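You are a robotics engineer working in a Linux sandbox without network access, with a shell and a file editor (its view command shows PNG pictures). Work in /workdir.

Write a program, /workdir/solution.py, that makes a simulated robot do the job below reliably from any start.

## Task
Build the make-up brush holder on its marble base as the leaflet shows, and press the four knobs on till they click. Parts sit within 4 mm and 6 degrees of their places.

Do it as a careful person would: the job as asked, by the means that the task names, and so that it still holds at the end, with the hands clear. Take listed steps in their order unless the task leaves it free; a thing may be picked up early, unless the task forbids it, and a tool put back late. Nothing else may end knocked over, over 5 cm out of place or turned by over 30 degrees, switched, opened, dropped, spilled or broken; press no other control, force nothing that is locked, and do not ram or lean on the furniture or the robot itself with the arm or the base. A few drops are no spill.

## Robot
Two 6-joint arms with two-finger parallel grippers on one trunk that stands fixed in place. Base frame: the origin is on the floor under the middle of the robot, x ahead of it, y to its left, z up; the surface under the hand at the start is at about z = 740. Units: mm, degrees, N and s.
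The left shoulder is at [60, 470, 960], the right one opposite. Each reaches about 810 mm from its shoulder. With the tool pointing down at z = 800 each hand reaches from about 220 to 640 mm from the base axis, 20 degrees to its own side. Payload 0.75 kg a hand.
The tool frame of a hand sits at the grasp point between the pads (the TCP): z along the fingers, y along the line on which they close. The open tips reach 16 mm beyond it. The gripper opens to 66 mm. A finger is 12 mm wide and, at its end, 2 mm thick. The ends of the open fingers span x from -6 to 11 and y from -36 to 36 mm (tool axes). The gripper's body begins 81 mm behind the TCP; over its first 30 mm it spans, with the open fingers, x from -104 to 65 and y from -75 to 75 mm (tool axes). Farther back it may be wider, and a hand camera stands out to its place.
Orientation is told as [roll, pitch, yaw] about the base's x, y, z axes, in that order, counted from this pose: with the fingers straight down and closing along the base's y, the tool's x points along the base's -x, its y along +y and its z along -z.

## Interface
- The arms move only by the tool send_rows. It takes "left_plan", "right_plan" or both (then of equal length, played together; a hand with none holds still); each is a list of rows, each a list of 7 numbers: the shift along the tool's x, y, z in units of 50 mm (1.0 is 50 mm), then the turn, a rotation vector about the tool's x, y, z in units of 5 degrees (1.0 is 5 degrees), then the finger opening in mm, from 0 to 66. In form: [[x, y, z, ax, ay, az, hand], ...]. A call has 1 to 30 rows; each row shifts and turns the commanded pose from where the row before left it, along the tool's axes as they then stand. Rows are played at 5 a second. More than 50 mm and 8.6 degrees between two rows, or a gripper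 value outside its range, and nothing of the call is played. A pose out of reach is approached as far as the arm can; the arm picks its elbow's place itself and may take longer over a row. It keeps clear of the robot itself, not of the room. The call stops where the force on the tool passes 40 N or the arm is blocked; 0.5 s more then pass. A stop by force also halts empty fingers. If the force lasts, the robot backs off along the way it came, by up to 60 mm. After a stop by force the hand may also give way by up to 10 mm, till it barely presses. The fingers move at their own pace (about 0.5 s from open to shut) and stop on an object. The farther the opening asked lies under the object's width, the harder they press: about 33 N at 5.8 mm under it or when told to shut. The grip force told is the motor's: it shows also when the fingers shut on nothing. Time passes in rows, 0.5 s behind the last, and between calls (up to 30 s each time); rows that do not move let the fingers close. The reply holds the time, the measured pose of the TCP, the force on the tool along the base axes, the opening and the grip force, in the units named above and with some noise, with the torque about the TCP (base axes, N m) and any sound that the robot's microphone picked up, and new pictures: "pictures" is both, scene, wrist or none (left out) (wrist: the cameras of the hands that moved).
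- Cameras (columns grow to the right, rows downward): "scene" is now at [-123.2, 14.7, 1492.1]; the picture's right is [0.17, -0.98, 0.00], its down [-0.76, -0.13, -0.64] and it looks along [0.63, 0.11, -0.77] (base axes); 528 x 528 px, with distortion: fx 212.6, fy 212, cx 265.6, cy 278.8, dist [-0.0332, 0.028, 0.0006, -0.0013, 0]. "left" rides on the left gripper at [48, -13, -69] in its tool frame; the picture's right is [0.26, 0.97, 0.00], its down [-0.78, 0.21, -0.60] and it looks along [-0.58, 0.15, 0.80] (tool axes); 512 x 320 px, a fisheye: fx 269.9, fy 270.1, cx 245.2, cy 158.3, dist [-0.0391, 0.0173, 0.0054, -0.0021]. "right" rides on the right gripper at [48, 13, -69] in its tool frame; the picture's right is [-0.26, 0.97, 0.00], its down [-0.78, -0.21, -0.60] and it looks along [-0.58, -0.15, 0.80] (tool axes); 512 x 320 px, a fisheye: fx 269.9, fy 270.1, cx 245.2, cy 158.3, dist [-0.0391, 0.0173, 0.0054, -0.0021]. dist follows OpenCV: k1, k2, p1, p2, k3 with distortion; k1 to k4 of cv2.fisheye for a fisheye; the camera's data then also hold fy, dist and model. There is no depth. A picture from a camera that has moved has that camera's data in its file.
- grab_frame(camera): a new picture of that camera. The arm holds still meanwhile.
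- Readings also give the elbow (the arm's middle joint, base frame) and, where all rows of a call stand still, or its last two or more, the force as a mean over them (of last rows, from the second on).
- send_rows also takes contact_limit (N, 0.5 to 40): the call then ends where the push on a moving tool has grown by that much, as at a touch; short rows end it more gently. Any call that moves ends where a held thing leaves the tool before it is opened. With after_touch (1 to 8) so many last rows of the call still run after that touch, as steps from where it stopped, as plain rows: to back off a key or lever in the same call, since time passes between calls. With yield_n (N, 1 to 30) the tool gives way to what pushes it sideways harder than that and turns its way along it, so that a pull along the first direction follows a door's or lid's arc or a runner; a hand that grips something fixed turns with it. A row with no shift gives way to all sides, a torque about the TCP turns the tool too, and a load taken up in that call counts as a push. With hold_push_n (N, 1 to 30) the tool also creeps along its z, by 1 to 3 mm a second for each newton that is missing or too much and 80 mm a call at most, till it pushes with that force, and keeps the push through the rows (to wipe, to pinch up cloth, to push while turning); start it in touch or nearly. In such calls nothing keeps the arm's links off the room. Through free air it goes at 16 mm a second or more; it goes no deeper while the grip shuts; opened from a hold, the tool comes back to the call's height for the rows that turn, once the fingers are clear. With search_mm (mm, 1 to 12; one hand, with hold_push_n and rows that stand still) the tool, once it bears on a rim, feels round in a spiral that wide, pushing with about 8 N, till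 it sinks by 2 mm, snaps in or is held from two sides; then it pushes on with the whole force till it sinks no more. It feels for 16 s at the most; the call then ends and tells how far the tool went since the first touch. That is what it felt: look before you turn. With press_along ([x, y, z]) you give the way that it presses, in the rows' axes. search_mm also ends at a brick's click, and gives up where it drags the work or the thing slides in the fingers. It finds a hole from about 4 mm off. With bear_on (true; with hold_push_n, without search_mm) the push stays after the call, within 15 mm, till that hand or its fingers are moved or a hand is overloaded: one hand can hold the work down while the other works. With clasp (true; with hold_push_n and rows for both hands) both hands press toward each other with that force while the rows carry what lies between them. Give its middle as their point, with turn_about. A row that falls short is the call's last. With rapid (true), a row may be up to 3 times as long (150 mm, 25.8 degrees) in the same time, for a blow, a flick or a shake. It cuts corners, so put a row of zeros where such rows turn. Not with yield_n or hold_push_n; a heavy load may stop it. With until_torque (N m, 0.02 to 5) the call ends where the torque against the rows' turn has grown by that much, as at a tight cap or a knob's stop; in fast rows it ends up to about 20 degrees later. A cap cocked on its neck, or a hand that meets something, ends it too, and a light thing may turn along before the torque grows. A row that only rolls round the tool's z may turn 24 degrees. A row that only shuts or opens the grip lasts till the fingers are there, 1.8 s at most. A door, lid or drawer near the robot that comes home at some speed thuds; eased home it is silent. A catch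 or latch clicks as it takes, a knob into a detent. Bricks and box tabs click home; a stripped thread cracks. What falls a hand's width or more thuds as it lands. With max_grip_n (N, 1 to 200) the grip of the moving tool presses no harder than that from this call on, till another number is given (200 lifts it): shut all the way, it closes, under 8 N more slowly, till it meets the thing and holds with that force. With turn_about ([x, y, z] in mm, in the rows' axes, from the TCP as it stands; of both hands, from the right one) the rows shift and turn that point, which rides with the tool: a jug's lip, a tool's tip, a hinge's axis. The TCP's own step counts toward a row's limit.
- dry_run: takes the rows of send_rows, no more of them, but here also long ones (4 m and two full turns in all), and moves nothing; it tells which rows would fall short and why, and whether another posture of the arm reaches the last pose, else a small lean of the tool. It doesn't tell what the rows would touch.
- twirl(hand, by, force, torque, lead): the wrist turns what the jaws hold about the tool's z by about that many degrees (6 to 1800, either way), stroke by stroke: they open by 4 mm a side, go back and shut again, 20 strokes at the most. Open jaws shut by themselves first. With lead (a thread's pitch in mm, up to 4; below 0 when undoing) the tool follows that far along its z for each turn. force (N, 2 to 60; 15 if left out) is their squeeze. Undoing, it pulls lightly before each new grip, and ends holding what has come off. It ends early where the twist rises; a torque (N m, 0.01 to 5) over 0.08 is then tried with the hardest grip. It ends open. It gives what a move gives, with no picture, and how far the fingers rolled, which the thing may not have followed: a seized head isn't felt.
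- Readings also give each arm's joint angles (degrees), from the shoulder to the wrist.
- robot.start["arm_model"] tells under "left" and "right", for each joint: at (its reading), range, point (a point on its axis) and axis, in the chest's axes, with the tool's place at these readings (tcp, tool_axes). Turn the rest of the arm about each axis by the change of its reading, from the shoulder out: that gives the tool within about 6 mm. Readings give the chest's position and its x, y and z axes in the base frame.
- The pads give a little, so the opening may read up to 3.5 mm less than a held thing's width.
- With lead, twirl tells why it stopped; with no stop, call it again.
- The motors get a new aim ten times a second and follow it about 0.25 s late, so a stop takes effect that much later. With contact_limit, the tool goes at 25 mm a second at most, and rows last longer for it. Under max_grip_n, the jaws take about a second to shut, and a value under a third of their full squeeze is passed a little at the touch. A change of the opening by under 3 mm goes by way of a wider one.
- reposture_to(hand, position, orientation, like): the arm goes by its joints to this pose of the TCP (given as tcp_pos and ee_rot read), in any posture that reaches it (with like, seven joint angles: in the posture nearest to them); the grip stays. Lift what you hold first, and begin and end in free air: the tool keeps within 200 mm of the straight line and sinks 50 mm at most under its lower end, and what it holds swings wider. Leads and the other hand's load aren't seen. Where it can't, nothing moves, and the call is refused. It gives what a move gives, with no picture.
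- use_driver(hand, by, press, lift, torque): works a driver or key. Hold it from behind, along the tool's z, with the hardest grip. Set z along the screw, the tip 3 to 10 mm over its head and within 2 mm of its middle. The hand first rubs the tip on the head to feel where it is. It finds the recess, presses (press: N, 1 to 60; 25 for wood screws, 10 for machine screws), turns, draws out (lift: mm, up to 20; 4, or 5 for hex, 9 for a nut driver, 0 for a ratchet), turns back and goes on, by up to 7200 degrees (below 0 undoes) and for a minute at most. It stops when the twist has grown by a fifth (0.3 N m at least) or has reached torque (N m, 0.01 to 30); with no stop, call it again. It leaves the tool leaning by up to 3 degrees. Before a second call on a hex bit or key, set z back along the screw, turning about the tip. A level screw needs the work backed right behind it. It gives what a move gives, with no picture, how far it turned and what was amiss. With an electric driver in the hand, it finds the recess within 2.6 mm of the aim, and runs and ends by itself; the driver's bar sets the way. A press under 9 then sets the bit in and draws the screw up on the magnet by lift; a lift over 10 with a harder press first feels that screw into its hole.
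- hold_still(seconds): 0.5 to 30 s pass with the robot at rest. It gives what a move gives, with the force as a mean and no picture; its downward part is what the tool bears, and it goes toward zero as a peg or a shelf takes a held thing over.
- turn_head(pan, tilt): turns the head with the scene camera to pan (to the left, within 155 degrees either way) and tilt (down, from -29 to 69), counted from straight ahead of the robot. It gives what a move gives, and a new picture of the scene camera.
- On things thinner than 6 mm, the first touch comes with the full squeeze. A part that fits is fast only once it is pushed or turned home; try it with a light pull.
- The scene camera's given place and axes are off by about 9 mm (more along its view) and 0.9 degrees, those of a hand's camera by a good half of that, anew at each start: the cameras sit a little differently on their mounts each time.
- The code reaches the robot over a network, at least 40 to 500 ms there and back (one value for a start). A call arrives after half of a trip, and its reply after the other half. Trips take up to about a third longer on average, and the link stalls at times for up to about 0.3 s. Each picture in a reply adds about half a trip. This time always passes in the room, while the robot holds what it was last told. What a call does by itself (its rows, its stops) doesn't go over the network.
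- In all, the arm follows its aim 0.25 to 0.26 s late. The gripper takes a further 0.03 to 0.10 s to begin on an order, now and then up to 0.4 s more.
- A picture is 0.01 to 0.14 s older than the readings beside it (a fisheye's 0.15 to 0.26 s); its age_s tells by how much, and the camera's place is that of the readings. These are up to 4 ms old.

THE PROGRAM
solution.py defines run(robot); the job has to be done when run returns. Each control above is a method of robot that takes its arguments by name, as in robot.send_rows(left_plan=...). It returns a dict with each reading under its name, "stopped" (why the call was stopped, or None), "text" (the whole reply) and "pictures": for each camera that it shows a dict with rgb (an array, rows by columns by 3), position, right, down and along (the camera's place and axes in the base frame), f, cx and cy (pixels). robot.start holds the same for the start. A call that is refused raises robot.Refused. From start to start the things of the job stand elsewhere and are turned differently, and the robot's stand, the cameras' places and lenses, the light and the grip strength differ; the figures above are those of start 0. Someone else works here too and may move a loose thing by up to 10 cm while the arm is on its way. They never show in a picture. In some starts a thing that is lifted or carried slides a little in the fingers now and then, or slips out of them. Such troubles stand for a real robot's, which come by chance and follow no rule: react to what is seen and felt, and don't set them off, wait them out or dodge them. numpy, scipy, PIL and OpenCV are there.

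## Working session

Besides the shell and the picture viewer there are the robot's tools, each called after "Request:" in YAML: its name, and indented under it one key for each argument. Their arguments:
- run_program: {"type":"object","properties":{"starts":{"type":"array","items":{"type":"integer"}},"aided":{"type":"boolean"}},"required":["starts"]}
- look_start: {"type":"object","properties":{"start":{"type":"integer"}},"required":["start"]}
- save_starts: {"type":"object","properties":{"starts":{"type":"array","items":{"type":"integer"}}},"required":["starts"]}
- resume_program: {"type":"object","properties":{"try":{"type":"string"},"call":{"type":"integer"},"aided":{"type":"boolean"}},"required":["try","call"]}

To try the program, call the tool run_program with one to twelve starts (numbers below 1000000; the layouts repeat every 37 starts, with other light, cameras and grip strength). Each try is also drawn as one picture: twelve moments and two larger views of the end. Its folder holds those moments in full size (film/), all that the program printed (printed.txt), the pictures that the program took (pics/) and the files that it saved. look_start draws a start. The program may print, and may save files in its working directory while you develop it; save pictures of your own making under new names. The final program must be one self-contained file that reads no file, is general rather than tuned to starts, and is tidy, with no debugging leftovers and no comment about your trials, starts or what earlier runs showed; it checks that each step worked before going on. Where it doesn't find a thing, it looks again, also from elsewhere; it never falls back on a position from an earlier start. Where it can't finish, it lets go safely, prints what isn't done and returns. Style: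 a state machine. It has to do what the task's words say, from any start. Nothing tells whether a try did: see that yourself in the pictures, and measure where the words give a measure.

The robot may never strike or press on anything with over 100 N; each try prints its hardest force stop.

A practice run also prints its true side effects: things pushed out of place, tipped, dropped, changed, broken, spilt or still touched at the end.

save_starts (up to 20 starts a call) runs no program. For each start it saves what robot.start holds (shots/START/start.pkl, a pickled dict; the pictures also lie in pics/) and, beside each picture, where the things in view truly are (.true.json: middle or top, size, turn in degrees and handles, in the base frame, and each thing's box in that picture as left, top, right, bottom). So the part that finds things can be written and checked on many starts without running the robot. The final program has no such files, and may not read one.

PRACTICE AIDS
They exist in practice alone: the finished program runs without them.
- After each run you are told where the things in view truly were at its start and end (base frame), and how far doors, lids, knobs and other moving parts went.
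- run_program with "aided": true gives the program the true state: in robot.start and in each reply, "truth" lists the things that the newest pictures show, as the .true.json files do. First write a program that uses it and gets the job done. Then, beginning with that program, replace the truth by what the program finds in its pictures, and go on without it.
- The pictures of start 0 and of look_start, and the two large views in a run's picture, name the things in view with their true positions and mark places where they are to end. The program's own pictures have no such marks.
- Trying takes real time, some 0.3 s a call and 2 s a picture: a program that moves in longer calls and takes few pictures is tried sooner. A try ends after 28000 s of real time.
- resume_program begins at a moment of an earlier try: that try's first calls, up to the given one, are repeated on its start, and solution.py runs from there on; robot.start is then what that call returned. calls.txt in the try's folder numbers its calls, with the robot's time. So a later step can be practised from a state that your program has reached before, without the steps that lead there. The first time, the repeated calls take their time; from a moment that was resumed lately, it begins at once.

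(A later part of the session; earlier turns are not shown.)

Request:
run_program:
  starts: [74,75,76,77,78,79,80,81,83,87,93,114]

```text
start 74: the program ran to its end; ended at 912 s after 564 calls; force stops 0; side effects: none; picture: runs/025_start74/film.png
truly, at the start (base frame, mm): marble base middle [515.0, 76.0, 748.0], turned -106.0 degrees; pink pane middle [472.0, 420.0, 795.0], turned -9.0 degrees; pink pane middle [466.0, 381.0, 795.0], turned -9.0 degrees; pink pane middle [459.0, 341.0, 795.0], turned -9.0 degrees; pink pane middle [453.0, 302.0, 795.0], turned -9.0 degrees; white divider middle [447.0, 262.0, 793.0], turned -9.0 degrees; teal divider middle [441.0, 223.0, 793.0], turned -9.0 degrees; grooved post middle [535.0, -81.0, 808.0], turned -90.0 degrees; grooved post middle [535.0, -137.0, 808.0], turned -90.0 degrees; grooved post middle [535.0, -193.0, 808.0], turned -90.0 degrees; grooved post middle [535.0, -249.0, 808.0], turned -90.0 degrees; top frame middle [435.0, -110.0, 764.0], turned -90.0 degrees; pearl knob middle [681.0, -201.0, 749.0], turned -51.0 degrees; pearl knob middle [498.0, -310.0, 749.0], turned 68.0 degrees; pearl knob middle [336.0, 92.0, 749.0], turned -127.0 degrees; pearl knob middle [353.0, -81.0, 749.0], turned -77.0 degrees
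truly, at the end (base frame, mm): marble base middle [366.0, 67.0, 748.0], turned -106.0 degrees; pink pane middle [323.0, 79.0, 799.0], turned -106.0 degrees; pink pane middle [378.0, 109.0, 799.0], turned -16.0 degrees; pink pane middle [354.0, 24.0, 799.0], turned -16.0 degrees; pink pane middle [408.0, 55.0, 799.0], turned -106.0 degrees; white divider middle [366.0, 66.0, 793.0], turned -16.0 degrees; teal divider middle [366.0, 66.0, 793.0], turned 74.0 degrees; grooved post middle [420.0, 97.0, 801.0], turned -16.0 degrees; grooved post middle [335.0, 121.0, 801.0], turned -106.0 degrees; grooved post middle [396.0, 12.0, 801.0], turned -105.0 degrees; grooved post middle [311.0, 36.0, 801.0], turned -106.0 degrees; top frame middle [365.0, 66.0, 844.0], turned -106.0 degrees; pearl knob middle [420.0, 97.0, 856.0], turned 1.0 degrees; pearl knob middle [311.0, 36.0, 856.0], turned 21.0 degrees; pearl knob middle [396.0, 12.0, 856.0], turned 168.0 degrees; pearl knob middle [335.0, 121.0, 856.0], turned -22.0 degrees
The holder is built.

start 75: the program ran to its end; ended at 776 s after 515 calls; force stops 0; side effects: none; picture: runs/025_start75/film.png
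truly, at the start (base frame, mm): marble base middle [406.0, 120.0, 748.0], turned 126.0 degrees; pink pane middle [372.0, 460.0, 795.0], turned 8.0 degrees; pink pane middle [377.0, 420.0, 795.0], turned 8.0 degrees; pink pane middle [382.0, 381.0, 795.0], turned 8.0 degrees; pink pane middle [388.0, 341.0, 795.0], turned 8.0 degrees; white divider middle [393.0, 302.0, 793.0], turned 8.0 degrees; teal divider middle [398.0, 262.0, 793.0], turned 8.0 degrees; grooved post middle [490.0, -28.0, 808.0], turned -89.0 degrees; grooved post middle [490.0, -84.0, 808.0], turned -89.0 degrees; grooved post middle [491.0, -140.0, 808.0], turned -89.0 degrees; grooved post middle [491.0, -196.0, 808.0], turned -89.0 degrees; top frame middle [390.0, -58.0, 764.0], turned -89.0 degrees; pearl knob middle [328.0, -193.0, 758.0], turned 70.0 degrees; pearl knob middle [275.0, -149.0, 749.0], turned -21.0 degrees; pearl knob middle [673.0, -137.0, 749.0], turned -178.0 degrees; post board middle [419.0, -113.0, 751.0], turned -89.0 degrees
truly, at the end (base frame, mm): marble base middle [274.0, 97.0, 748.0], turned 131.0 degrees; pink pane middle [245.0, 131.0, 799.0], turned -139.0 degrees; pink pane middle [307.0, 126.0, 799.0], turned -49.0 degrees; pink pane middle [241.0, 68.0, 799.0], turned -49.0 degrees; pink pane middle [303.0, 64.0, 799.0], turned -138.0 degrees; white divider middle [274.0, 97.0, 793.0], turned -49.0 degrees; teal divider middle [274.0, 97.0, 793.0], turned 41.0 degrees; grooved post middle [278.0, 159.0, 801.0], turned -139.0 degrees; grooved post middle [336.0, 94.0, 801.0], turned -138.0 degrees; grooved post middle [212.0, 101.0, 801.0], turned 41.0 degrees; grooved post middle [270.0, 35.0, 801.0], turned -139.0 degrees; top frame middle [274.0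, 97.0, 844.0], turned -138.0 degrees; pearl knob middle [336.0, 94.0, 856.0], turned 152.0 degrees; pearl knob middle [212.0, 101.0, 856.0], turned -39.0 degrees; pearl knob middle [270.0, 35.0, 856.0], turned 168.0 degrees; pearl knob middle [278.0, 159.0, 856.0], turned -136.0 degrees
The holder is built.

start 76: the program ran to its end; ended at 941 s after 554 calls; force stops 0; side effects: none; picture: runs/025_start76/film.png
truly, at the start (base frame, mm): marble base middle [420.0, 140.0, 748.0], turned -92.0 degrees; pink pane middle [445.0, 455.0, 795.0], turned -10.0 degrees; pink pane middle [438.0, 415.0, 795.0], turned -10.0 degrees; pink pane middle [431.0, 376.0, 795.0], turned -10.0 degrees; pink pane middle [424.0, 337.0, 795.0], turned -10.0 degrees; white divider middle [417.0, 297.0, 793.0], turned -10.0 degrees; teal divider middle [410.0, 258.0, 793.0], turned -10.0 degrees; grooved post middle [462.0, -23.0, 808.0], turned -86.0 degrees; grooved post middle [466.0, -79.0, 808.0], turned -86.0 degrees; grooved post middle [469.0, -135.0, 808.0], turned -86.0 degrees; grooved post middle [473.0, -190.0, 808.0], turned -86.0 degrees; top frame middle [364.0, -58.0, 764.0], turned -86.0 degrees; pearl knob middle [426.0, -304.0, 749.0], turned 77.0 degrees; pearl knob middle [306.0, 69.0, 749.0], turned -50.0 degrees; pearl knob middle [562.0, -6.0, 749.0], turned 84.0 degrees; pane board middle [427.0, 355.0, 752.0], turned -100.0 degrees
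truly, at the end (base frame, mm): marble base middle [268.0, 93.0, 748.0], turned -93.0 degrees; pink pane middle [270.0, 137.0, 799.0], turned -3.0 degrees; pink pane middle [224.0, 95.0, 799.0], turned -93.0 degrees; pink pane middle [312.0, 92.0, 799.0], turned -93.0 degrees; pink pane middle [267.0, 49.0, 799.0], turned -2.0 degrees; white divider middle [268.0, 93.0, 793.0], turned -93.0 degrees; teal divider middle [269.0, 93.0, 793.0], turned 177.0 degrees; grooved post middle [310.0, 47.0, 801.0], turned -3.0 degrees; grooved post middle [314.0, 135.0, 801.0], turned -93.0 degrees; grooved post middle [226.0, 139.0, 801.0], turned -3.0 degrees; grooved post middle [222.0, 51.0, 801.0], turned -93.0 degrees; top frame middle [268.0, 93.0, 844.0], turned -3.0 degrees; pearl knob middle [314.0, 135.0, 856.0], turned 45.0 degrees; pearl knob middle [222.0, 51.0, 856.0], turned -23.0 degrees; pearl knob middle [310.0, 47.0, 856.0], turned -92.0 degrees; pearl knob middle [226.0, 139.0, 856.0], turned 112.0 degrees
The holder is built.

start 77: the program ran to its end; ended at 832 s after 600 calls; force stops 0; side effects: none; picture: runs/025_start77/film.png
truly, at the start (base frame, mm): marble base middle [436.0, 72.0, 748.0], turned -49.0 degrees; pink pane middle [431.0, 402.0, 795.0], turned 2.0 degrees; pink pane middle [432.0, 362.0, 795.0], turned 2.0 degrees; pink pane middle [434.0, 322.0, 795.0], turned 2.0 degrees; pink pane middle [435.0, 282.0, 795.0], turned 2.0 degrees; white divider middle [437.0, 242.0, 793.0], turned 2.0 degrees; teal divider middle [438.0, 202.0, 793.0], turned 2.0 degrees; grooved post middle [535.0, -81.0, 808.0], turned -90.0 degrees; grooved post middle [535.0, -137.0, 808.0], turned -90.0 degrees; grooved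 post middle [535.0, -193.0, 808.0], turned -90.0 degrees; grooved post middle [535.0, -249.0, 808.0], turned -90.0 degrees; top frame middle [435.0, -110.0, 764.0], turned -90.0 degrees; pearl knob middle [294.0, 110.0, 749.0], turned 92.0 degrees; pearl knob middle [447.0, -299.0, 749.0], turned -44.0 degrees; pearl knob middle [650.0, -65.0, 749.0], turned 28.0 degrees; pearl knob middle [573.0, -41.0, 749.0], turned 112.0 degrees
truly, at the end (base frame, mm): marble base middle [386.0, 46.0, 748.0], turned -7.0 degrees; pink pane middle [391.0, 89.0, 799.0], turned -7.0 degrees; pink pane middle [342.0, 51.0, 799.0], turned -96.0 degrees; pink pane middle [430.0, 41.0, 799.0], turned -97.0 degrees; pink pane middle [380.0, 2.0, 799.0], turned -7.0 degrees; white divider middle [386.0, 45.0, 793.0], turned -7.0 degrees; teal divider middle [386.0, 45.0, 793.0], turned 83.0 degrees; grooved post middle [435.0, 84.0, 801.0], turned -7.0 degrees; grooved post middle [347.0, 95.0, 801.0], turned -97.0 degrees; grooved post middle [424.0, -3.0, 801.0], turned -97.0 degrees; grooved post middle [337.0, 7.0, 801.0], turned -97.0 degrees; top frame middle [386.0, 46.0, 844.0], turned -97.0 degrees; pearl knob middle [337.0, 7.0, 856.0], turned 54.0 degrees; pearl knob middle [424.0, -3.0, 856.0], turned -61.0 degrees; pearl knob middle [435.0, 84.0, 856.0], turned 89.0 degrees; pearl knob middle [347.0, 95.0, 856.0], turned -96.0 degrees
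The holder is built.

start 78: the program ran to its end; ended at 799 s after 517 calls; force stops 0; side effects: none; picture: runs/025_start78/film.png
truly, at the start (base frame, mm): marble base middle [401.0, 61.0, 748.0], turned 67.0 degrees; pink pane middle [306.0, 412.0, 795.0], turned 6.0 degrees; pink pane middle [310.0, 372.0, 795.0], turned 6.0 degrees; pink pane middle [314.0, 332.0, 795.0], turned 6.0 degrees; pink pane middle [318.0, 292.0, 795.0], turned 6.0 degrees; white divider middle [322.0, 253.0, 793.0], turned 6.0 degrees; teal divider middle [326.0, 213.0, 793.0], turned 6.0 degrees; grooved post middle [430.0, -88.0, 808.0], turned -91.0 degrees; grooved post middle [429.0, -144.0, 808.0], turned -91.0 degrees; grooved post middle [428.0, -200.0, 808.0], turned -91.0 degrees; grooved post middle [427.0, -256.0, 808.0], turned -91.0 degrees; top frame middle [330.0, -115.0, 764.0], turned -91.0 degrees; pearl knob middle [292.0, -223.0, 758.0], turned 46.0 degrees; pearl knob middle [520.0, -169.0, 749.0], turned -92.0 degrees; pearl knob middle [510.0, 60.0, 749.0], turned -124.0 degrees; pearl knob middle [588.0, -194.0, 749.0], turned 72.0 degrees
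truly, at the end (base frame, mm): marble base middle [375.0, 60.0, 748.0], turned 68.0 degrees; pink pane middle [334.0, 77.0, 799.0], turned -112.0 degrees; pink pane middle [392.0, 101.0, 799.0], turned -22.0 degrees; pink pane middle [359.0, 19.0, 799.0], turned -23.0 degrees; pink pane middle [416.0, 43.0, 799.0], turned -112.0 degrees; white divider middle [375.0, 60.0, 793.0], turned -22.0 degrees; teal divider middle [375.0, 59.0, 793.0], turned 68.0 degrees; grooved post middle [432.0, 84.0, 801.0], turned -112.0 degrees; grooved post middle [351.0, 117.0, 801.0], turned -112.0 degrees; grooved post middle [399.0, 3.0, 801.0], turned -22.0 degrees; grooved post middle [318.0, 36.0, 801.0], turned -22.0 degrees; top frame middle [374.0, 60.0, 844.0], turned 67.0 degrees; pearl knob middle [432.0, 84.0, 856.0], turned -65.0 degrees; pearl knob middle [318.0, 36.0, 856.0], turned -83.0 degrees; pearl knob middle [399.0, 3.0, 856.0], turned -67.0 degrees; pearl knob middle [351.0, 117.0, 856.0], turned 61.0 degrees
The holder is built.

start 79: the program ran to its end; ended at 750 s after 519 calls; force stops 0; side effects: none; picture: runs/025_start79/film.png
truly, at the start (base frame, mm): marble base middle [350.0, 122.0, 748.0], turned 35.0 degrees; pink pane middle [482.0, 454.0, 795.0], turned 2.0 degrees; pink pane middle [484.0, 414.0, 795.0], turned 2.0 degrees; pink pane middle [486.0, 375.0, 795.0], turned 2.0 degrees; pink pane middle [487.0, 335.0, 795.0], turned 2.0 degrees; white divider middle [489.0, 295.0, 793.0], turned 2.0 degrees; teal divider middle [491.0, 255.0, 793.0], turned 2.0 degrees; grooved post middle [535.0, -31.0, 808.0], turned -90.0 degrees; grooved post middle [535.0, -87.0, 808.0], turned -90.0 degrees; grooved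 post middle [535.0, -143.0, 808.0], turned -90.0 degrees; grooved post middle [535.0, -199.0, 808.0], turned -90.0 degrees; top frame middle [435.0, -60.0, 764.0], turned -90.0 degrees; pearl knob middle [615.0, -181.0, 749.0], turned -158.0 degrees; pearl knob middle [484.0, -307.0, 749.0], turned -168.0 degrees; pearl knob middle [598.0, -4.0, 749.0], turned -140.0 degrees; pearl knob middle [594.0, 125.0, 749.0], turned 114.0 degrees
truly, at the end (base frame, mm): marble base middle [321.0, 63.0, 748.0], turned 35.0 degrees; pink pane middle [296.0, 100.0, 799.0], turned -145.0 degrees; pink pane middle [358.0, 88.0, 799.0], turned -55.0 degrees; pink pane middle [285.0, 38.0, 799.0], turned -55.0 degrees; pink pane middle [346.0, 27.0, 799.0], turned -146.0 degrees; white divider middle [321.0, 63.0, 793.0], turned -55.0 degrees; teal divider middle [321.0, 63.0, 793.0], turned 35.0 degrees; grooved post middle [332.0, 125.0, 801.0], turned -55.0 degrees; grooved post middle [382.0, 52.0, 801.0], turned -55.0 degrees; grooved post middle [260.0, 74.0, 801.0], turned -145.0 degrees; grooved post middle [310.0, 2.0, 801.0], turned -55.0 degrees; top frame middle [321.0, 63.0, 844.0], turned -55.0 degrees; pearl knob middle [332.0, 125.0, 856.0], turned -103.0 degrees; pearl knob middle [260.0, 74.0, 856.0], turned -154.0 degrees; pearl knob middle [310.0, 2.0, 856.0], turned 3.0 degrees; pearl knob middle [382.0, 52.0, 856.0], turned 69.0 degrees
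The holder is built.

start 80: the program ran to its end; ended at 850 s after 564 calls; force stops 0; side effects: none; picture: runs/025_start80/film.png
truly, at the start (base frame, mm): marble base middle [395.0, 82.0, 748.0], turned -111.0 degrees; pink pane middle [336.0, 413.0, 795.0], turned -1.0 degrees; pink pane middle [335.0, 373.0, 795.0], turned -1.0 degrees; pink pane middle [334.0, 333.0, 795.0], turned -1.0 degrees; pink pane middle [333.0, 293.0, 795.0], turned -1.0 degrees; white divider middle [333.0, 253.0, 793.0], turned -1.0 degrees; teal divider middle [332.0, 213.0, 793.0], turned -1.0 degrees; grooved post middle [435.0, -81.0, 808.0], turned -90.0 degrees; grooved post middle [435.0, -137.0, 808.0], turned -90.0 degrees; grooved post middle [435.0, -193.0, 808.0], turned -90.0 degrees; grooved post middle [435.0, -249.0, 808.0], turned -90.0 degrees; top frame middle [335.0, -110.0, 764.0], turned -90.0 degrees; pearl knob middle [530.0, -165.0, 749.0], turned -141.0 degrees; pearl knob middle [409.0, -28.0, 749.0], turned 76.0 degrees; pearl knob middle [263.0, 30.0, 749.0], turned -19.0 degrees; pearl knob middle [280.0, -234.0, 758.0], turned -79.0 degrees
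truly, at the end (base frame, mm): marble base middle [367.0, 89.0, 748.0], turned -117.0 degrees; pink pane middle [328.0, 109.0, 799.0], turned -117.0 degrees; pink pane middle [388.0, 128.0, 799.0], turned -27.0 degrees; pink pane middle [347.0, 50.0, 799.0], turned -27.0 degrees; pink pane middle [406.0, 69.0, 799.0], turned -117.0 degrees; white divider middle [367.0, 88.0, 793.0], turned -27.0 degrees; teal divider middle [367.0, 88.0, 793.0], turned 63.0 degrees; grooved post middle [426.0, 108.0, 801.0], turned -27.0 degrees; grooved post middle [348.0, 148.0, 801.0], turned -26.0 degrees; grooved post middle [386.0, 30.0, 801.0], turned -117.0 degrees; grooved post middle [308.0, 70.0, 801.0], turned -118.0 degrees; top frame middle [367.0, 88.0, 844.0], turned -118.0 degrees; pearl knob middle [386.0, 30.0, 856.0], turned -40.0 degrees; pearl knob middle [348.0, 148.0, 856.0], turned 39.0 degrees; pearl knob middle [308.0, 70.0, 856.0], turned -164.0 degrees; pearl knob middle [426.0, 108.0, 856.0], turned -137.0 degrees
The holder is built.

start 81: the program ran to its end; ended at 841 s after 519 calls; force stops 0; side effects: none; picture: runs/025_start81/film.png
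truly, at the start (base frame, mm): marble base middle [480.0, 83.0, 748.0], turned -170.0 degrees; pink pane middle [376.0, 408.0, 795.0], turned 2.0 degrees; pink pane middle [377.0, 368.0, 795.0], turned 2.0 degrees; pink pane middle [378.0, 328.0, 795.0], turned 2.0 degrees; pink pane middle [380.0, 289.0, 795.0], turned 2.0 degrees; white divider middle [381.0, 249.0, 793.0], turned 2.0 degrees; teal divider middle [382.0, 209.0, 793.0], turned 2.0 degrees; grooved post middle [435.0, -81.0, 808.0], turned -90.0 degrees; grooved post middle [435.0, -137.0, 808.0], turned -90.0 degrees; grooved post middle [435.0, -193.0, 808.0], turned -90.0 degrees; grooved post middle [435.0, -249.0, 808.0], turned -90.0 degrees; top frame middle [335.0, -110.0, 764.0], turned -90.0 degrees; pearl knob middle [510.0, -446.0, 749.0], turned 60.0 degrees; pearl knob middle [573.0, -162.0, 749.0], turned 0.0 degrees; pearl knob middle [559.0, -209.0, 749.0], turned -137.0 degrees; pearl knob middle [373.0, -18.0, 749.0], turned 43.0 degrees
truly, at the end (base frame, mm): marble base middle [276.0, 104.0, 748.0], turned 171.0 degrees; pink pane middle [283.0, 147.0, 799.0], turned -9.0 degrees; pink pane middle [233.0, 111.0, 799.0], turned -98.0 degrees; pink pane middle [321.0, 98.0, 799.0], turned -98.0 degrees; pink pane middle [270.0, 60.0, 799.0], turned -9.0 degrees; white divider middle [276.0, 103.0, 793.0], turned -99.0 degrees; teal divider middle [277.0, 103.0, 793.0], turned 171.0 degrees; grooved post middle [327.0, 141.0, 801.0], turned -99.0 degrees; grooved post middle [239.0, 154.0, 801.0], turned -98.0 degrees; grooved post middle [314.0, 54.0, 801.0], turned -9.0 degrees; grooved post middle [227.0, 67.0, 801.0], turned -99.0 degrees; top frame middle [276.0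, 103.0, 844.0], turned 81.0 degrees; pearl knob middle [239.0, 154.0, 856.0], turned 175.0 degrees; pearl knob middle [327.0, 141.0, 856.0], turned 60.0 degrees; pearl knob middle [227.0, 67.0, 856.0], turned -96.0 degrees; pearl knob middle [314.0, 54.0, 856.0], turned 24.0 degrees
The holder is built.

start 83: the program ran to its end; ended at 401 s after 219 calls; force stops 0; side effects: none; picture: runs/025_start83/film.png
truly, at the start (base frame, mm): marble base middle [372.0, 122.0, 748.0], turned -29.0 degrees; pink pane middle [551.0, 457.0, 795.0], turned -7.0 degrees; pink pane middle [545.0, 417.0, 795.0], turned -7.0 degrees; pink pane middle [540.0, 377.0, 795.0], turned -7.0 degrees; pink pane middle [535.0, 338.0, 795.0], turned -7.0 degrees; white divider middle [530.0, 298.0, 793.0], turned -7.0 degrees; teal divider middle [525.0, 259.0, 793.0], turned -7.0 degrees; grooved post middle [585.0, -31.0, 808.0], turned -90.0 degrees; grooved post middle [585.0, -87.0, 808.0], turned -90.0 degrees; grooved post middle [585.0, -143.0, 808.0], turned -90.0 degrees; grooved post middle [585.0, -199.0, 808.0], turned -90.0 degrees; top frame middle [485.0, -60.0, 764.0], turned -90.0 degrees; pearl knob middle [659.0, 123.0, 749.0], turned 69.0 degrees; pearl knob middle [607.0, 2.0, 758.0], turned 94.0 degrees; pearl knob middle [615.0, -331.0, 749.0], turned -100.0 degrees; pane board middle [537.0, 356.0, 752.0], turned -97.0 degrees
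truly, at the end (base frame, mm): marble base middle [367.0, 89.0, 748.0], turned -26.0 degrees; pink pane middle [545.0, 417.0, 795.0], turned -7.0 degrees; pink pane middle [540.0, 377.0, 795.0], turned -7.0 degrees; pink pane middle [535.0, 338.0, 795.0], turned -7.0 degrees; white divider middle [384.0, 124.0, 758.0], turned -26.0 degrees; teal divider middle [432.0, 58.0, 755.0], turned 71.0 degrees; grooved post middle [585.0, -32.0, 808.0], turned -90.0 degrees; grooved post middle [585.0, -87.0, 808.0], turned -90.0 degrees; grooved post middle [585.0, -143.0, 808.0], turned -90.0 degrees; grooved post middle [585.0, -199.0, 808.0], turned -90.0 degrees; top frame middle [485.0, -60.0, 764.0], turned -90.0 degrees; pearl knob middle [543.0, 33.0, 749.0], turned 15.0 degrees; pearl knob middle [607.0, 2.0, 758.0], turned 94.0 degrees; pearl knob middle [615.0, -331.0, 749.0], turned -100.0 degrees; pane board middle [537.0, 357.0, 752.0], turned -97.0 degrees; post board middle [513.0, -115.0, 751.0], turned -90.0 degrees
Not done (the marble base is not where it should be): post, post, post, post, pink pane, pink pane, pink pane, pink pane, top frame, knob, knob, knob, knob

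start 87: the program ran to its end; ended at 1040 s after 731 calls; force stops 0; side effects: none; picture: runs/025_start87/film.png
truly, at the start (base frame, mm): marble base middle [399.0, 74.0, 748.0], turned -116.0 degrees; pink pane middle [395.0, 413.0, 795.0], turned 12.0 degrees; pink pane middle [403.0, 374.0, 795.0], turned 12.0 degrees; pink pane middle [412.0, 335.0, 795.0], turned 12.0 degrees; pink pane middle [421.0, 296.0, 795.0], turned 12.0 degrees; white divider middle [429.0, 257.0, 793.0], turned 12.0 degrees; teal divider middle [438.0, 218.0, 793.0], turned 12.0 degrees; grooved post middle [535.0, -81.0, 808.0], turned -90.0 degrees; grooved post middle [535.0, -137.0, 808.0], turned -90.0 degrees; grooved post middle [535.0, -193.0, 808.0], turned -90.0 degrees; grooved post middle [535.0, -249.0, 808.0], turned -90.0 degrees; top frame middle [435.0, -110.0, 764.0], turned -90.0 degrees; pearl knob middle [683.0, -293.0, 749.0], turned 169.0 degrees; pearl knob middle [546.0, -42.0, 758.0], turned 145.0 degrees; pearl knob middle [296.0, -209.0, 749.0], turned -103.0 degrees; pearl knob middle [340.0, -246.0, 749.0], turned 106.0 degrees
truly, at the end (base frame, mm): marble base middle [373.0, 70.0, 748.0], turned -115.0 degrees; pink pane middle [334.0, 90.0, 799.0], turned -115.0 degrees; pink pane middle [392.0, 110.0, 799.0], turned -25.0 degrees; pink pane middle [355.0, 30.0, 799.0], turned -26.0 degrees; pink pane middle [413.0, 52.0, 799.0], turned -115.0 degrees; white divider middle [373.0, 70.0, 793.0], turned -25.0 degrees; teal divider middle [373.0, 70.0, 793.0], turned 65.0 degrees; grooved post middle [432.0, 92.0, 801.0], turned -25.0 degrees; grooved post middle [352.0, 129.0, 801.0], turned -115.0 degrees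; grooved post middle [394.0, 12.0, 801.0], turned -25.0 degrees; grooved post middle [315.0, 49.0, 801.0], turned -115.0 degrees; top frame middle [374.0, 71.0, 844.0], turned -115.0 degrees; pearl knob middle [315.0, 49.0, 856.0], turned -180.0 degrees; pearl knob middle [432.0, 92.0, 856.0], turned 161.0 degrees; pearl knob middle [352.0, 129.0, 856.0], turned -167.0 degrees; pearl knob middle [394.0, 12.0, 856.0], turned 81.0 degrees
The holder is built.

start 93: the program ran to its end; ended at 1105 s after 592 calls; force stops 0; side effects: none; picture: runs/025_start93/film.png
truly, at the start (base frame, mm): marble base middle [320.0, 65.0, 748.0], turned 10.0 degrees; pink pane middle [455.0, 403.0, 795.0], turned -7.0 degrees; pink pane middle [451.0, 363.0, 795.0], turned -7.0 degrees; pink pane middle [446.0, 323.0, 795.0], turned -7.0 degrees; pink pane middle [441.0, 283.0, 795.0], turned -7.0 degrees; white divider middle [437.0, 244.0, 793.0], turned -7.0 degrees; teal divider middle [432.0, 204.0, 793.0], turned -7.0 degrees; grooved post middle [422.0, -75.0, 808.0], turned -75.0 degrees; grooved post middle [437.0, -130.0, 808.0], turned -75.0 degrees; grooved post middle [451.0, -184.0, 808.0], turned -75.0 degrees; grooved post middle [465.0, -238.0, 808.0], turned -75.0 degrees; top frame middle [333.0, -129.0, 764.0], turned -75.0 degrees; pearl knob middle [440.0, 39.0, 749.0], turned -118.0 degrees; pearl knob middle [317.0, -270.0, 758.0], turned -5.0 degrees; pearl knob middle [395.0, -46.0, 758.0], turned 177.0 degrees; pearl knob middle [517.0, -300.0, 749.0], turned 126.0 degrees
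truly, at the end (base frame, mm): marble base middle [320.0, 65.0, 748.0], turned 10.0 degrees; pink pane middle [313.0, 108.0, 799.0], turned 10.0 degrees; pink pane middle [277.0, 58.0, 799.0], turned -80.0 degrees; pink pane middle [363.0, 73.0, 799.0], turned -80.0 degrees; pink pane middle [328.0, 22.0, 799.0], turned 10.0 degrees; white divider middle [320.0, 65.0, 793.0], turned -80.0 degrees; teal divider middle [319.0, 65.0, 793.0], turned -170.0 degrees; grooved post middle [371.0, 29.0, 801.0], turned 10.0 degrees; grooved post middle [355.0, 116.0, 801.0], turned 100.0 degrees; grooved post middle [269.0, 100.0, 801.0], turned -80.0 degrees; grooved post middle [284.0, 14.0, 801.0], turned -80.0 degrees; top frame middle [319.0, 64.0, 844.0], turned 10.0 degrees; pearl knob middle [371.0, 29.0, 856.0], turned 13.0 degrees; pearl knob middle [269.0, 100.0, 856.0], turned 125.0 degrees; pearl knob middle [355.0, 116.0, 856.0], turned 127.0 degrees; pearl knob middle [284.0, 14.0, 856.0], turned -163.0 degrees
The holder is built.

start 114: the program ran to its end; ended at 590 s after 284 calls; force stops 0; side effects: none; picture: runs/025_start114/film.png
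truly, at the start (base frame, mm): marble base middle [436.0, 72.0, 748.0], turned -49.0 degrees; pink pane middle [431.0, 402.0, 795.0], turned 2.0 degrees; pink pane middle [432.0, 362.0, 795.0], turned 2.0 degrees; pink pane middle [434.0, 322.0, 795.0], turned 2.0 degrees; pink pane middle [435.0, 282.0, 795.0], turned 2.0 degrees; white divider middle [437.0, 242.0, 793.0], turned 2.0 degrees; teal divider middle [438.0, 202.0, 793.0], turned 2.0 degrees; grooved post middle [535.0, -81.0, 808.0], turned -90.0 degrees; grooved post middle [535.0, -137.0, 808.0], turned -90.0 degrees; grooved post middle [535.0, -193.0, 808.0], turned -90.0 degrees; grooved post middle [535.0, -249.0, 808.0], turned -90.0 degrees; top frame middle [435.0, -110.0, 764.0], turned -90.0 degrees; pearl knob middle [294.0, 110.0, 749.0], turned 92.0 degrees; pearl knob middle [447.0, -299.0, 749.0], turned -44.0 degrees; pearl knob middle [650.0, -65.0, 749.0], turned 28.0 degrees; pearl knob middle [573.0, -41.0, 749.0], turned 112.0 degrees
truly, at the end (base frame, mm): marble base middle [396.0, 63.0, 748.0], turned -28.0 degrees; pink pane middle [431.0, 402.0, 795.0], turned 2.0 degrees; pink pane middle [432.0, 362.0, 795.0], turned 2.0 degrees; pink pane middle [434.0, 322.0, 795.0], turned 2.0 degrees; pink pane middle [435.0, 282.0, 795.0], turned 2.0 degrees; white divider middle [410.0, 102.0, 758.0], turned -27.0 degrees; teal divider middle [439.0, 203.0, 793.0], turned 2.0 degrees; grooved post middle [535.0, -81.0, 808.0], turned -90.0 degrees; grooved post middle [535.0, -137.0, 808.0], turned -90.0 degrees; grooved post middle [535.0, -193.0, 808.0], turned -90.0 degrees; grooved post middle [535.0, -249.0, 808.0], turned -90.0 degrees; top frame middle [435.0, -110.0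, 764.0], turned -90.0 degrees; pearl knob middle [294.0, 110.0, 749.0], turned 92.0 degrees; pearl knob middle [447.0, -299.0, 749.0], turned -44.0 degrees; pearl knob middle [650.0, -65.0, 749.0], turned 28.0 degrees; pearl knob middle [573.0, -41.0, 749.0], turned 112.0 degrees
Not done (the teal divider would not go in): teal divider, post, post, post, post, pink pane, pink pane, pink pane, pink pane, top frame, knob, knob, knob, knob
```

```bash
cd /workdir && cp -r src /tmp/src_025 && python tmp/s.py 025 | cut -c1-260 | head -80; wc -l src/*; ls runs/025_start83 runs/025_start114 | head -60
```

```text
025_start74 mv slide W1 T1 P2 P1 P1 P1 p1 p1 p1 p1 F1 <knob or its seat is out of reach>@437 < knob is not where it should be>@443 K1 K1 K1 K1 END 912s
025_start75 slide W1 T1 P1 P1 P1 P1 p1 p1 p1 p1 F1 K1 < knob is not where it should be>@425 K1 K1 K1 END 776s
025_start76 mv slide W1 T1 P1 P1 P1 P1 p1 p1 p1 p1 F1 K1 K1 K1 K1 END 941s
025_start77 slide W2 T1 slide P1 P1 P1 P1 p1 p1 p1 p1 F1 K1 <knob may lie on its side>@477 study:90 mv K1 K1 K1 END 832s
025_start78 mv slide W1 T1 P1 P1 P1 P1 p1 p1 p1 p1 F1 K1 K1 K1 K1 END 799s
025_start79 slide W1 T1 P1 P1 P1 P1 p1 p1 p1 p2 F1 <fingers missed knob>@401 K1 K1 K1 K1 END 750s
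025_start80 <knob may lie on its side>@29 study:0 slide W1 T1 P3 P1 P1 P1 p1 p1 p1 p1 F1 K1 < knob is not where it should be>@462 K1 < knob is not where it should be>@499 K1 K1 END 850s
025_start81 slide W1 T1 P1 P1 P1 P1 p1 p1 p1 p1 F1 K1 < knob is not where it should be>@428 K1 K1 K1 END 841s
025_start83 slide W1 T4 < marble base is not where it should be>@162+++++++ END 401s
025_start87 slide W1 T1 P4 P1 P2 P1 p1 p1 p1 p1 F1 K1 K1 K1 study:0 study:0 K1 END 1040s
025_start93 W1 T1 P3 HEARD None STOP stopped in row 8 (right hand): the held thin@169 <right arm was stopped: stopped in row 8 (rig>@169 search hunt P1 < post is not where it should be>@215+ search hunt P2 P1 p1 p1 p1 p1 F1 K1 K1 K1 <knob may lie on its side>@
025_start114 <knob may lie on its side>@29 study:0 slide W1 END 590s
   153 src/a_geom.py
   279 src/b_shapes.py
   381 src/c_filter.py
   120 src/ca_find.py
    79 src/cb_hunt.py
   214 src/d_hand.py
   191 src/e_plan.py
   187 src/f_parts.py
   339 src/g_fit.py
   491 src/h_job.py
  2434 total
runs/025_start114:
calls.txt
ck_0026.pkl
ck_0029.pkl
ck_0038.pkl
ck_0052.pkl
ck_0064.pkl
ck_0084.pkl
ck_0095.pkl
ck_0150.pkl
ck_0183.pkl
ck_0216.pkl
ck_0249.pkl
film
film.png
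log.pkl
log.txt
pics
printed.txt
solution.py
v000.jpg
v001.jpg
v002.jpg
v003.jpg
v004.jpg
v005.jpg
v006.jpg
v007.jpg
v008.jpg
v009.jpg
v010.jpg
v011.jpg
v012.jpg
v013.jpg
v014.jpg
v015.jpg
v016.jpg
v017.jpg
v018.jpg
v019.jpg
v020.jpg
v021.jpg
v022.jpg
v023.jpg
v024.jpg
v025.jpg
v026.jpg
v027.jpg
v028.jpg
v029.jpg
v030.jpg
v031.jpg
v032.jpg
v033.jpg
v034.jpg
v035.jpg
v036.jpg
v037.jpg
v038.jpg
v039.jpg
```

```bash
cd /workdir && cat src/g_fit.py
```

```text
# ---------------------------------------------------------------- seating a part

REST_LEAN = 19.0  # how far the white divider can lean in its groove
RAMP = 30.0  # how far the teal divider is tilted to catch it
BASE_DOUBTS = [(k, k, 0, 0, 0, k) for k in (0.3, 2.5, 7.0)]
LEAN_DOUBTS = [(0.1, 0.1, 0.1, 0.5, 0.5, 0.2), (0.3, 0.3, 0.5, 2.0, 2.0, 0.6)]
SEAT_DOUBTS = {WHITE: [(0.2, 0.2, 0.2, k, 0.1, 0.2) for k in (1.0, 5.0)],
               FRAME: [(k, k, 0.3 * k, 0.2 * k, 0.2 * k, 0.4 * k) for k in (0.5, 2.5)],
               KNOB: [(k, k, k, 0, 0, 0) for k in (0.6, 2.0)]}


def confirm_base(views, base):
    if not confirm(views, base, [guess(base, doubt) for doubt in BASE_DOUBTS], need=0.42):
        raise Gone(base)


def confirm_seated(views, part):
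    """Finds how a part stands in its seat; the white divider alone can lean far to either side."""
    doubts = SEAT_DOUBTS.get(part.kind, LEAN_DOUBTS)
    guesses = [guess(part, doubt) for doubt in doubts]
    if part.kind is WHITE:
        guesses += [guess(part, doubts[-1], shift=frame(R=turn([lean, 0, 0]))) for lean in (-22, 22)]
    return confirm(views, part, guesses)


def at_seat(kind, X):
    """Whether a part at this pose in its seat's frame is all the way down."""
    low, high = kind.shape.span()
    foot = apply(X, corners_of(low, high * (1, 1, 0)))
    return foot[:, 2].max() < kind.slack and norm(X[:2, 3]) < 4 and lean_of(X) < 6


def corner_pose(corner, tilt, inset, height):
    """A part tilted so that the given corner is lowest, and drawn back from that corner's walls."""
    sign = np.sign(corner[:2])
    return frame((*(-sign * inset), height)) @ about(corner, (-sign[1] * tilt[1], sign[0] * tilt[0], 0))


def stray(attempt):
    """After the first attempts, each aims a little beside the place where the seat was seen."""
    return (attempt > 1) * 1.3 * np.array([np.cos(2.4 * attempt), np.sin(2.4 * attempt), 0])


class Fitter:
    """Brings the part in a hand into its seat. Poses are those of the part, in the seat's frame."""

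    def __init__(self, hand, base, seat, mates, sights):
        self.hand, self.base, self.seat, self.mates, self.sights = hand, base, seat, mates, sights
        self.rig, self.part, self.kind, self.watcher = hand.rig, hand.load, hand.load.kind, hand.rig.other(hand)
        self.attempts = 0

    def world(self):
        return self.base.pose() @ self.seat

    def tool(self, X):
        return self.world() @ X @ inverse(self.part.local)

    def pose(self, body=None):
        return inverse(self.world()) @ (body or self.part).pose()

    def height(self, point=(0, 0, 0)):
        return apply(self.pose(), point)[2]

    def over(self, mate, height):
        """The place on the seat's floor under a point of a mate's axis."""
        return apply(self.pose(mate), (0, 0, height)) * (1, 1, 0)

    def held_end(self):
        return np.sign(inverse(self.part.local)[0, 3])

    def engaged(self):
        return norm(self.pose()[:2, 3]) < 45 and self.height() < self.kind.entry + 20

    def towards_arm(self, axis):
        """1 if this axis of the seat points to the arm's shoulder, else -1."""
        return 1 if apply(inverse(self.world()), self.hand.chain.shoulder)[axis] > 0 else -1

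    def seated(self):
        return at_seat(self.kind, self.pose())

    def watch(self, shun=None):
        """Sets the other hand to see the seat from the side that this hand's camera cannot judge."""
        poses = [self.tool(raised(self.kind.entry + 12)), self.tool(np.eye(4))]
        if self.kind is TEAL:
            poses.append(self.tool(astride(white_lean(self), 85, RAMP * np.sign(white_lean(self)), 0)))

        def merit(eye):
            across = abs(unit((eye - self.world()[:3, 3])[:2]) @ unit(poses[1][:2, 1]))
            return -2 * abs(across - 0.8) - (0 if shun is None else 4 * (norm(eye - shun) < 70))

        go_look(self.watcher, apply(self.world(), self.sights), 160, 38, poses, merit)

    def look(self, slide=0.3):
        """Finds the base, the part in the fingers and its mates with both hands' cameras."""
        views = self.rig.look(self.watcher, self.hand)
        confirm_base(views, self.base)
        slides = [(k, 0.1, k, 0.2, k + 0.2, 0.2) for k in (slide, 3.0, 8.0)]
        guesses = [guess(self.part, doubt, self.hand.pose()) for doubt in slides] + [self.hand.chain.loosen]
        if self.kind is POST:
            guesses += [guess(self.part, slides[1], self.hand.pose(), raised(-drop)) for drop in (12, 24)]
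        if self.kind is not KNOB:
            pad = apply(inverse(self.part.local), (3, 0, 8))
            swings = [about(pad, angle * self.part.local[1, :3]) for angle in (-11, 11, -22, 22, -33, 33)]
            guesses += [guess(self.part, slides[1], self.hand.pose(), swing) for swing in swings]
        need, enough = 0.2 if self.kind is WHITE else 0.3, 0.62 if self.kind is POST else 0.52
        if confirm(views[::-1], self.part, guesses, need, enough) is False:
            raise Gone(self.part)
        for mate in self.mates:
            if confirm_seated(views, mate) is False and self.kind is TEAL and self.height() > 70:
                raise Gone(mate)

    def hover(self, X, point=(0, 0, 0), slack=0.8):
        self.hand.glide(self.tool(X), step=8)
        self.hand.settle(self.tool(X), apply(self.part.local, point), (slack, 1.2), tries=4)

    def press(self, *poses, step=1.5, push=(0, 0, 0)):
        self.hand.glide(*map(self.tool, poses), step=step, push=self.world()[:3, :3] @ push, free=False)

    def trace(self, poses):
        """Goes through the poses, one a row."""
        self.hand.play([self.hand.angles(self.tool(X)) for X in poses], free=False)

    def lift(self, height):
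        self.press(raised(height - self.height()) @ self.pose(), step=4)

    def drag(self, X, corner, way, depth):
        """Pushes a corner that rests on a rim ever harder towards its place in pose X. True if it dropped in.

        Each push goes sideways first and down afterwards, since the joints' friction differs for the two.
        """
        rim = self.height(corner)
        X = raised(rim - apply(X, corner)[2]) @ X
        for force in (0.5, 1.1, 1.8, 2.6):
            self.press(X, step=9, push=force * unit(way) - 1.5 * UP)
            if self.height(corner) > rim - 1.6:
                self.press(raised(-depth) @ X, step=9, push=force * unit(way))
            if self.height(corner) < rim - 1.6:
                return True
            if (apply(self.pose(), corner) - apply(X, corner)) @ unit(way) > 2.5:
                break
        return False

    def find_slot(self, slot, corner, tilt, inset, aside):
        """Rests the low corner of a rolled plate beside a slot and draws it across. True if it dropped in."""
        def pose(offset, height):
            return slot @ corner_pose(corner, (tilt, 8), np.array([inset, offset]), height)

        self.hover(pose(aside, 2.5), corner, 1.0)
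        self.press(pose(aside, -2))
        return self.drag(pose(0, 0), corner, corner[1] * slot[:3, 1], 3.2)


def seat_white(f, attempt):
    """One end goes into the groove and slides home; then the other end comes down."""
    end = np.array([38.5 * f.held_end(), 0, 0])
    if f.height() < GROOVE_DEPTH + 2:
        f.lift(GROOVE_DEPTH + 6)
    if not f.find_slot(raised(GROOVE_DEPTH), end + (0, PLATE_HALF * (-1) ** attempt, 0), 4, 3, 2.3 + attempt // 2 % 2):
        return False
    f.press(corner_pose(end, (4, 0), -1, -0.5), corner_pose(end, (0, 0), -1, -2), step=2, push=0.6 * unit(end))
    f.press(raised(-3))
    return True


def lean_white(f):
    """The white divider cannot stand by itself: it is leant as far as its groove allows, so that it does not topple."""
    way = -f.towards_arm(1)
    f.press(frame(R=turn([way * (REST_LEAN - 3), 0, 0])) @ raised(-2), step=4)
    return frame(R=turn([way * REST_LEAN, 0, 0]))


def white_lean(f):
    return np.degrees(np.arcsin(f.over(f.mates[0], 80)[0] / 80))


def astride(lean, height, tilt, aside, off=0.0):
    """The teal divider, tilted, with the mouth of its slot at a height on a leaning white one."""
    return frame(R=turn([0, lean, 0])) @ frame((off, aside, height), turn([0, tilt - lean, 0]))


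def catch_white(f, attempt):
    """The tilted lower edge is a ramp along which the white divider's top slides into the slot. True if it did."""
    way, aside = np.sign(white_lean(f)), 5.0 * f.towards_arm(1)
    off = -way * (2.0, 0.7, 3.0)[attempt % 3]
    f.hover(astride(white_lean(f), 87, way * RAMP, 2.6 * aside, off), slack=3.7)
    f.look()
    f.hover(astride(white_lean(f), 84, way * RAMP, 2.6 * aside, off), slack=0.7)
    f.press(astride(white_lean(f), 78.5, way * RAMP, 2.6 * aside, off))
    f.press(astride(way * 5, 77, way * RAMP, aside), step=2)
    f.press(astride(way * 5, 75, way * 5, aside), step=5)
    caught = norm(f.pose()[[0, 2], 3]) < 77.7
    lean = 0 if caught else way * REST_LEAN
    if caught:
        f.press(astride(way * 3, 66, way * 3, aside), astride(0, 44, 0, aside), step=3)
    else:
        f.press(astride(lean, 78.5, lean, aside), astride(lean, 87, lean, aside), step=2)
    white, = f.mates
    white.put(f.base, f.seat @ frame(R=turn([0, lean, 0])) @ inverse(f.seat) @ white.seat, SEAT_DOUBTS[WHITE][0])
    return caught


def seat_teal(f, attempt):
    """Its slot takes the white divider by the top edge and stands it up; then the slots meet, and down it goes."""
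    if f.height() > 60:
        if not catch_white(f, attempt):
            return False
        f.look()
    if f.height() > 37:
        if not f.find_slot(raised(40), np.array([0, -PLATE_HALF * f.towards_arm(1), 40]), 0, 0, 1.8 + attempt % 3):
            return False
        f.press(raised(32), step=2)
        f.press(raised(9), step=3)
    end = np.array([38.5 * f.held_end(), 0, 0])
    for swing in (0, 1.5, 2.5):
        def pose(inset, height, tilt, k):
            return frame(yaw=swing * np.sin(0.75 * k)) @ corner_pose(end, (tilt, 0), inset, height)

        f.press(pose(0.5, GROOVE_DEPTH + 1, 1, 0))
        steps = np.linspace(0, 1, 14 if swing else 5)[1:]
        f.trace([pose(0.5, 4 - 5 * t, 1, 17 * t) for t in steps] + [pose(-0.5, -1 - 2 * t, 1 - t, 17 * t) for t in steps])
        f.press(raised(-4))
        if f.seated():
            return True
    return False


def seat_post(f, attempt):
    """The lowest corner goes in first and slides into the socket's corner; then the post is stood up."""
    wrist = unit(apply(inverse(f.world()), backed(f.hand.pose(), Chain.HAND)[:3, 3])[:2])
    things = f.rig.obstacles(f.part)

    def merit(corner):
        T = f.tool(corner_pose(corner, (6, 6), 0, SOCKET_DEPTH))
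        return corner[:2] @ wrist + 2 * min(ease(f.hand, T), 8) + 3 * min(room(f.hand, T, f.hand.width, things), 4)

    corner = sorted(square(POST_HALF, 0, (POST_HALF,)), key=merit, reverse=True)[attempt % 3 == 2]

    def pose(inset, height, tilt=6):
        return frame(stray(attempt)) @ corner_pose(corner, (tilt, tilt), inset, SOCKET_DEPTH + height)

    if f.height() < SOCKET_DEPTH + 2:
        f.lift(SOCKET_DEPTH + 5)
    f.hover(pose(3.2, 3), corner, 1.0)
    f.press(pose(3.2, -3.5))
    if not f.drag(pose(-0.5, 0), corner, corner, 4) and f.height(corner) > SOCKET_DEPTH - 3.5:
        return False
    f.press(pose(-1.2, -8, 3), step=2, push=0.6 * unit(corner))
    f.press(raised(3), raised(-2.5), step=2)
    return True


def seat_pane(f, attempt):
    """One corner goes into a post's groove, then the other; then the pane slides down."""
    end = np.array([39.5 * f.held_end(), 0, 0])

    def tops():
        return sorted((f.over(post, POST_BODY) for post in f.mates), key=lambda top: top[0])

    def mouth():
        first, second = tops()
        return frame((first + second) / 2 + POST_TOP * UP, yaw=bearing(second - first))

    def pose(inset, height, tilt, yaw=0.0):
        return mouth() @ about(end, (0, 0, yaw)) @ corner_pose(end, (tilt, 0), inset, height)

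    if f.height() < POST_TOP + 3:
        f.lift(POST_TOP + 6)
    if f.height() > POST_TOP + 12:
        f.hover(pose(0.3, 21, 0), end, 1.0)
        f.hover(pose(0.7, 3, 3), end, 1.0)
        f.look()
    if attempt % 3 < 2:
        f.hover(pose(0.7, 2.5, 3), end, 0.5)
        f.press(pose(0.7, -4.5, 3))
    else:
        f.find_slot(mouth(), end + (0, PLATE_HALF * (-1) ** attempt, 0), 3, 0.7, 1.8)
    if f.height(end) > POST_TOP - 1.8:
        return False
    for yaw in (0, 0.7, -0.7):
        f.press(pose(-0.6, -4, 3, yaw), pose(-0.6, -6.5, 0, yaw), step=1)
        if f.height() < POST_TOP - 3:
            break
        f.press(pose(0, -4, 4.5))
    else:
        return False
    f.press(raised(62), step=3)
    f.look()
    if norm(np.subtract(*tops())) > 2 * PITCH + 2.6:
        return False
    for height in (44, 26, 10, -3):
        f.press(raised(height), step=4.5)
        if f.height() > max(height, 0) + 5:
            return False
    return True


def slip_over(f, pins, attempt):
    """Lowers a part with holes onto pins whose middle is given by a function. True if it went on."""
    entry = f.kind.entry
    if f.height() < entry + 2:
        f.lift(entry + 4)
    if not attempt:
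        f.hover(frame(pins() + (entry + 3) * UP), slack=1.2)
        f.look()
    middle = pins() + stray(attempt)
    f.hover(frame(middle + (entry + 3) * UP), slack=0.7)
    f.press(frame(middle + (entry - 7) * UP))
    if f.height() > entry - 4:
        f.trace([frame(middle + (k / 9 * np.cos(k), k / 9 * np.sin(k), entry - 7)) for k in range(19)])
    if f.height() > entry - 4:
        return False
    f.press(frame(pins() - 3 * UP), step=2)
    return True


def seat_frame(f, attempt):
    return slip_over(f, lambda: np.mean([f.over(post, POST_HEIGHT) for post in f.mates], 0), attempt)


def clicked(rig):
    return rig.sounds.rfind("snap") > rig.sounds.rfind("pop")


def seat_knob(f, attempt):
    """The knob goes over the pin that stands out of the frame, and is pressed till it clicks."""
    def pin():
        holes = apply(f.pose(f.mates[0]), square(PITCH, 0, (PITCH,))) * (1, 1, 0)
        return min(holes, key=norm)

    if clicked(f.rig) or slip_over(f, pin, attempt):
        for force in (3, 6, 10, 15):
            if not clicked(f.rig):
                f.press(frame(pin() - 3 * UP), push=-force * UP)
    return clicked(f.rig)


ROUTINES = {WHITE: seat_white, TEAL: seat_teal, POST: seat_post, PANE: seat_pane, FRAME: seat_frame, KNOB: seat_knob}
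```

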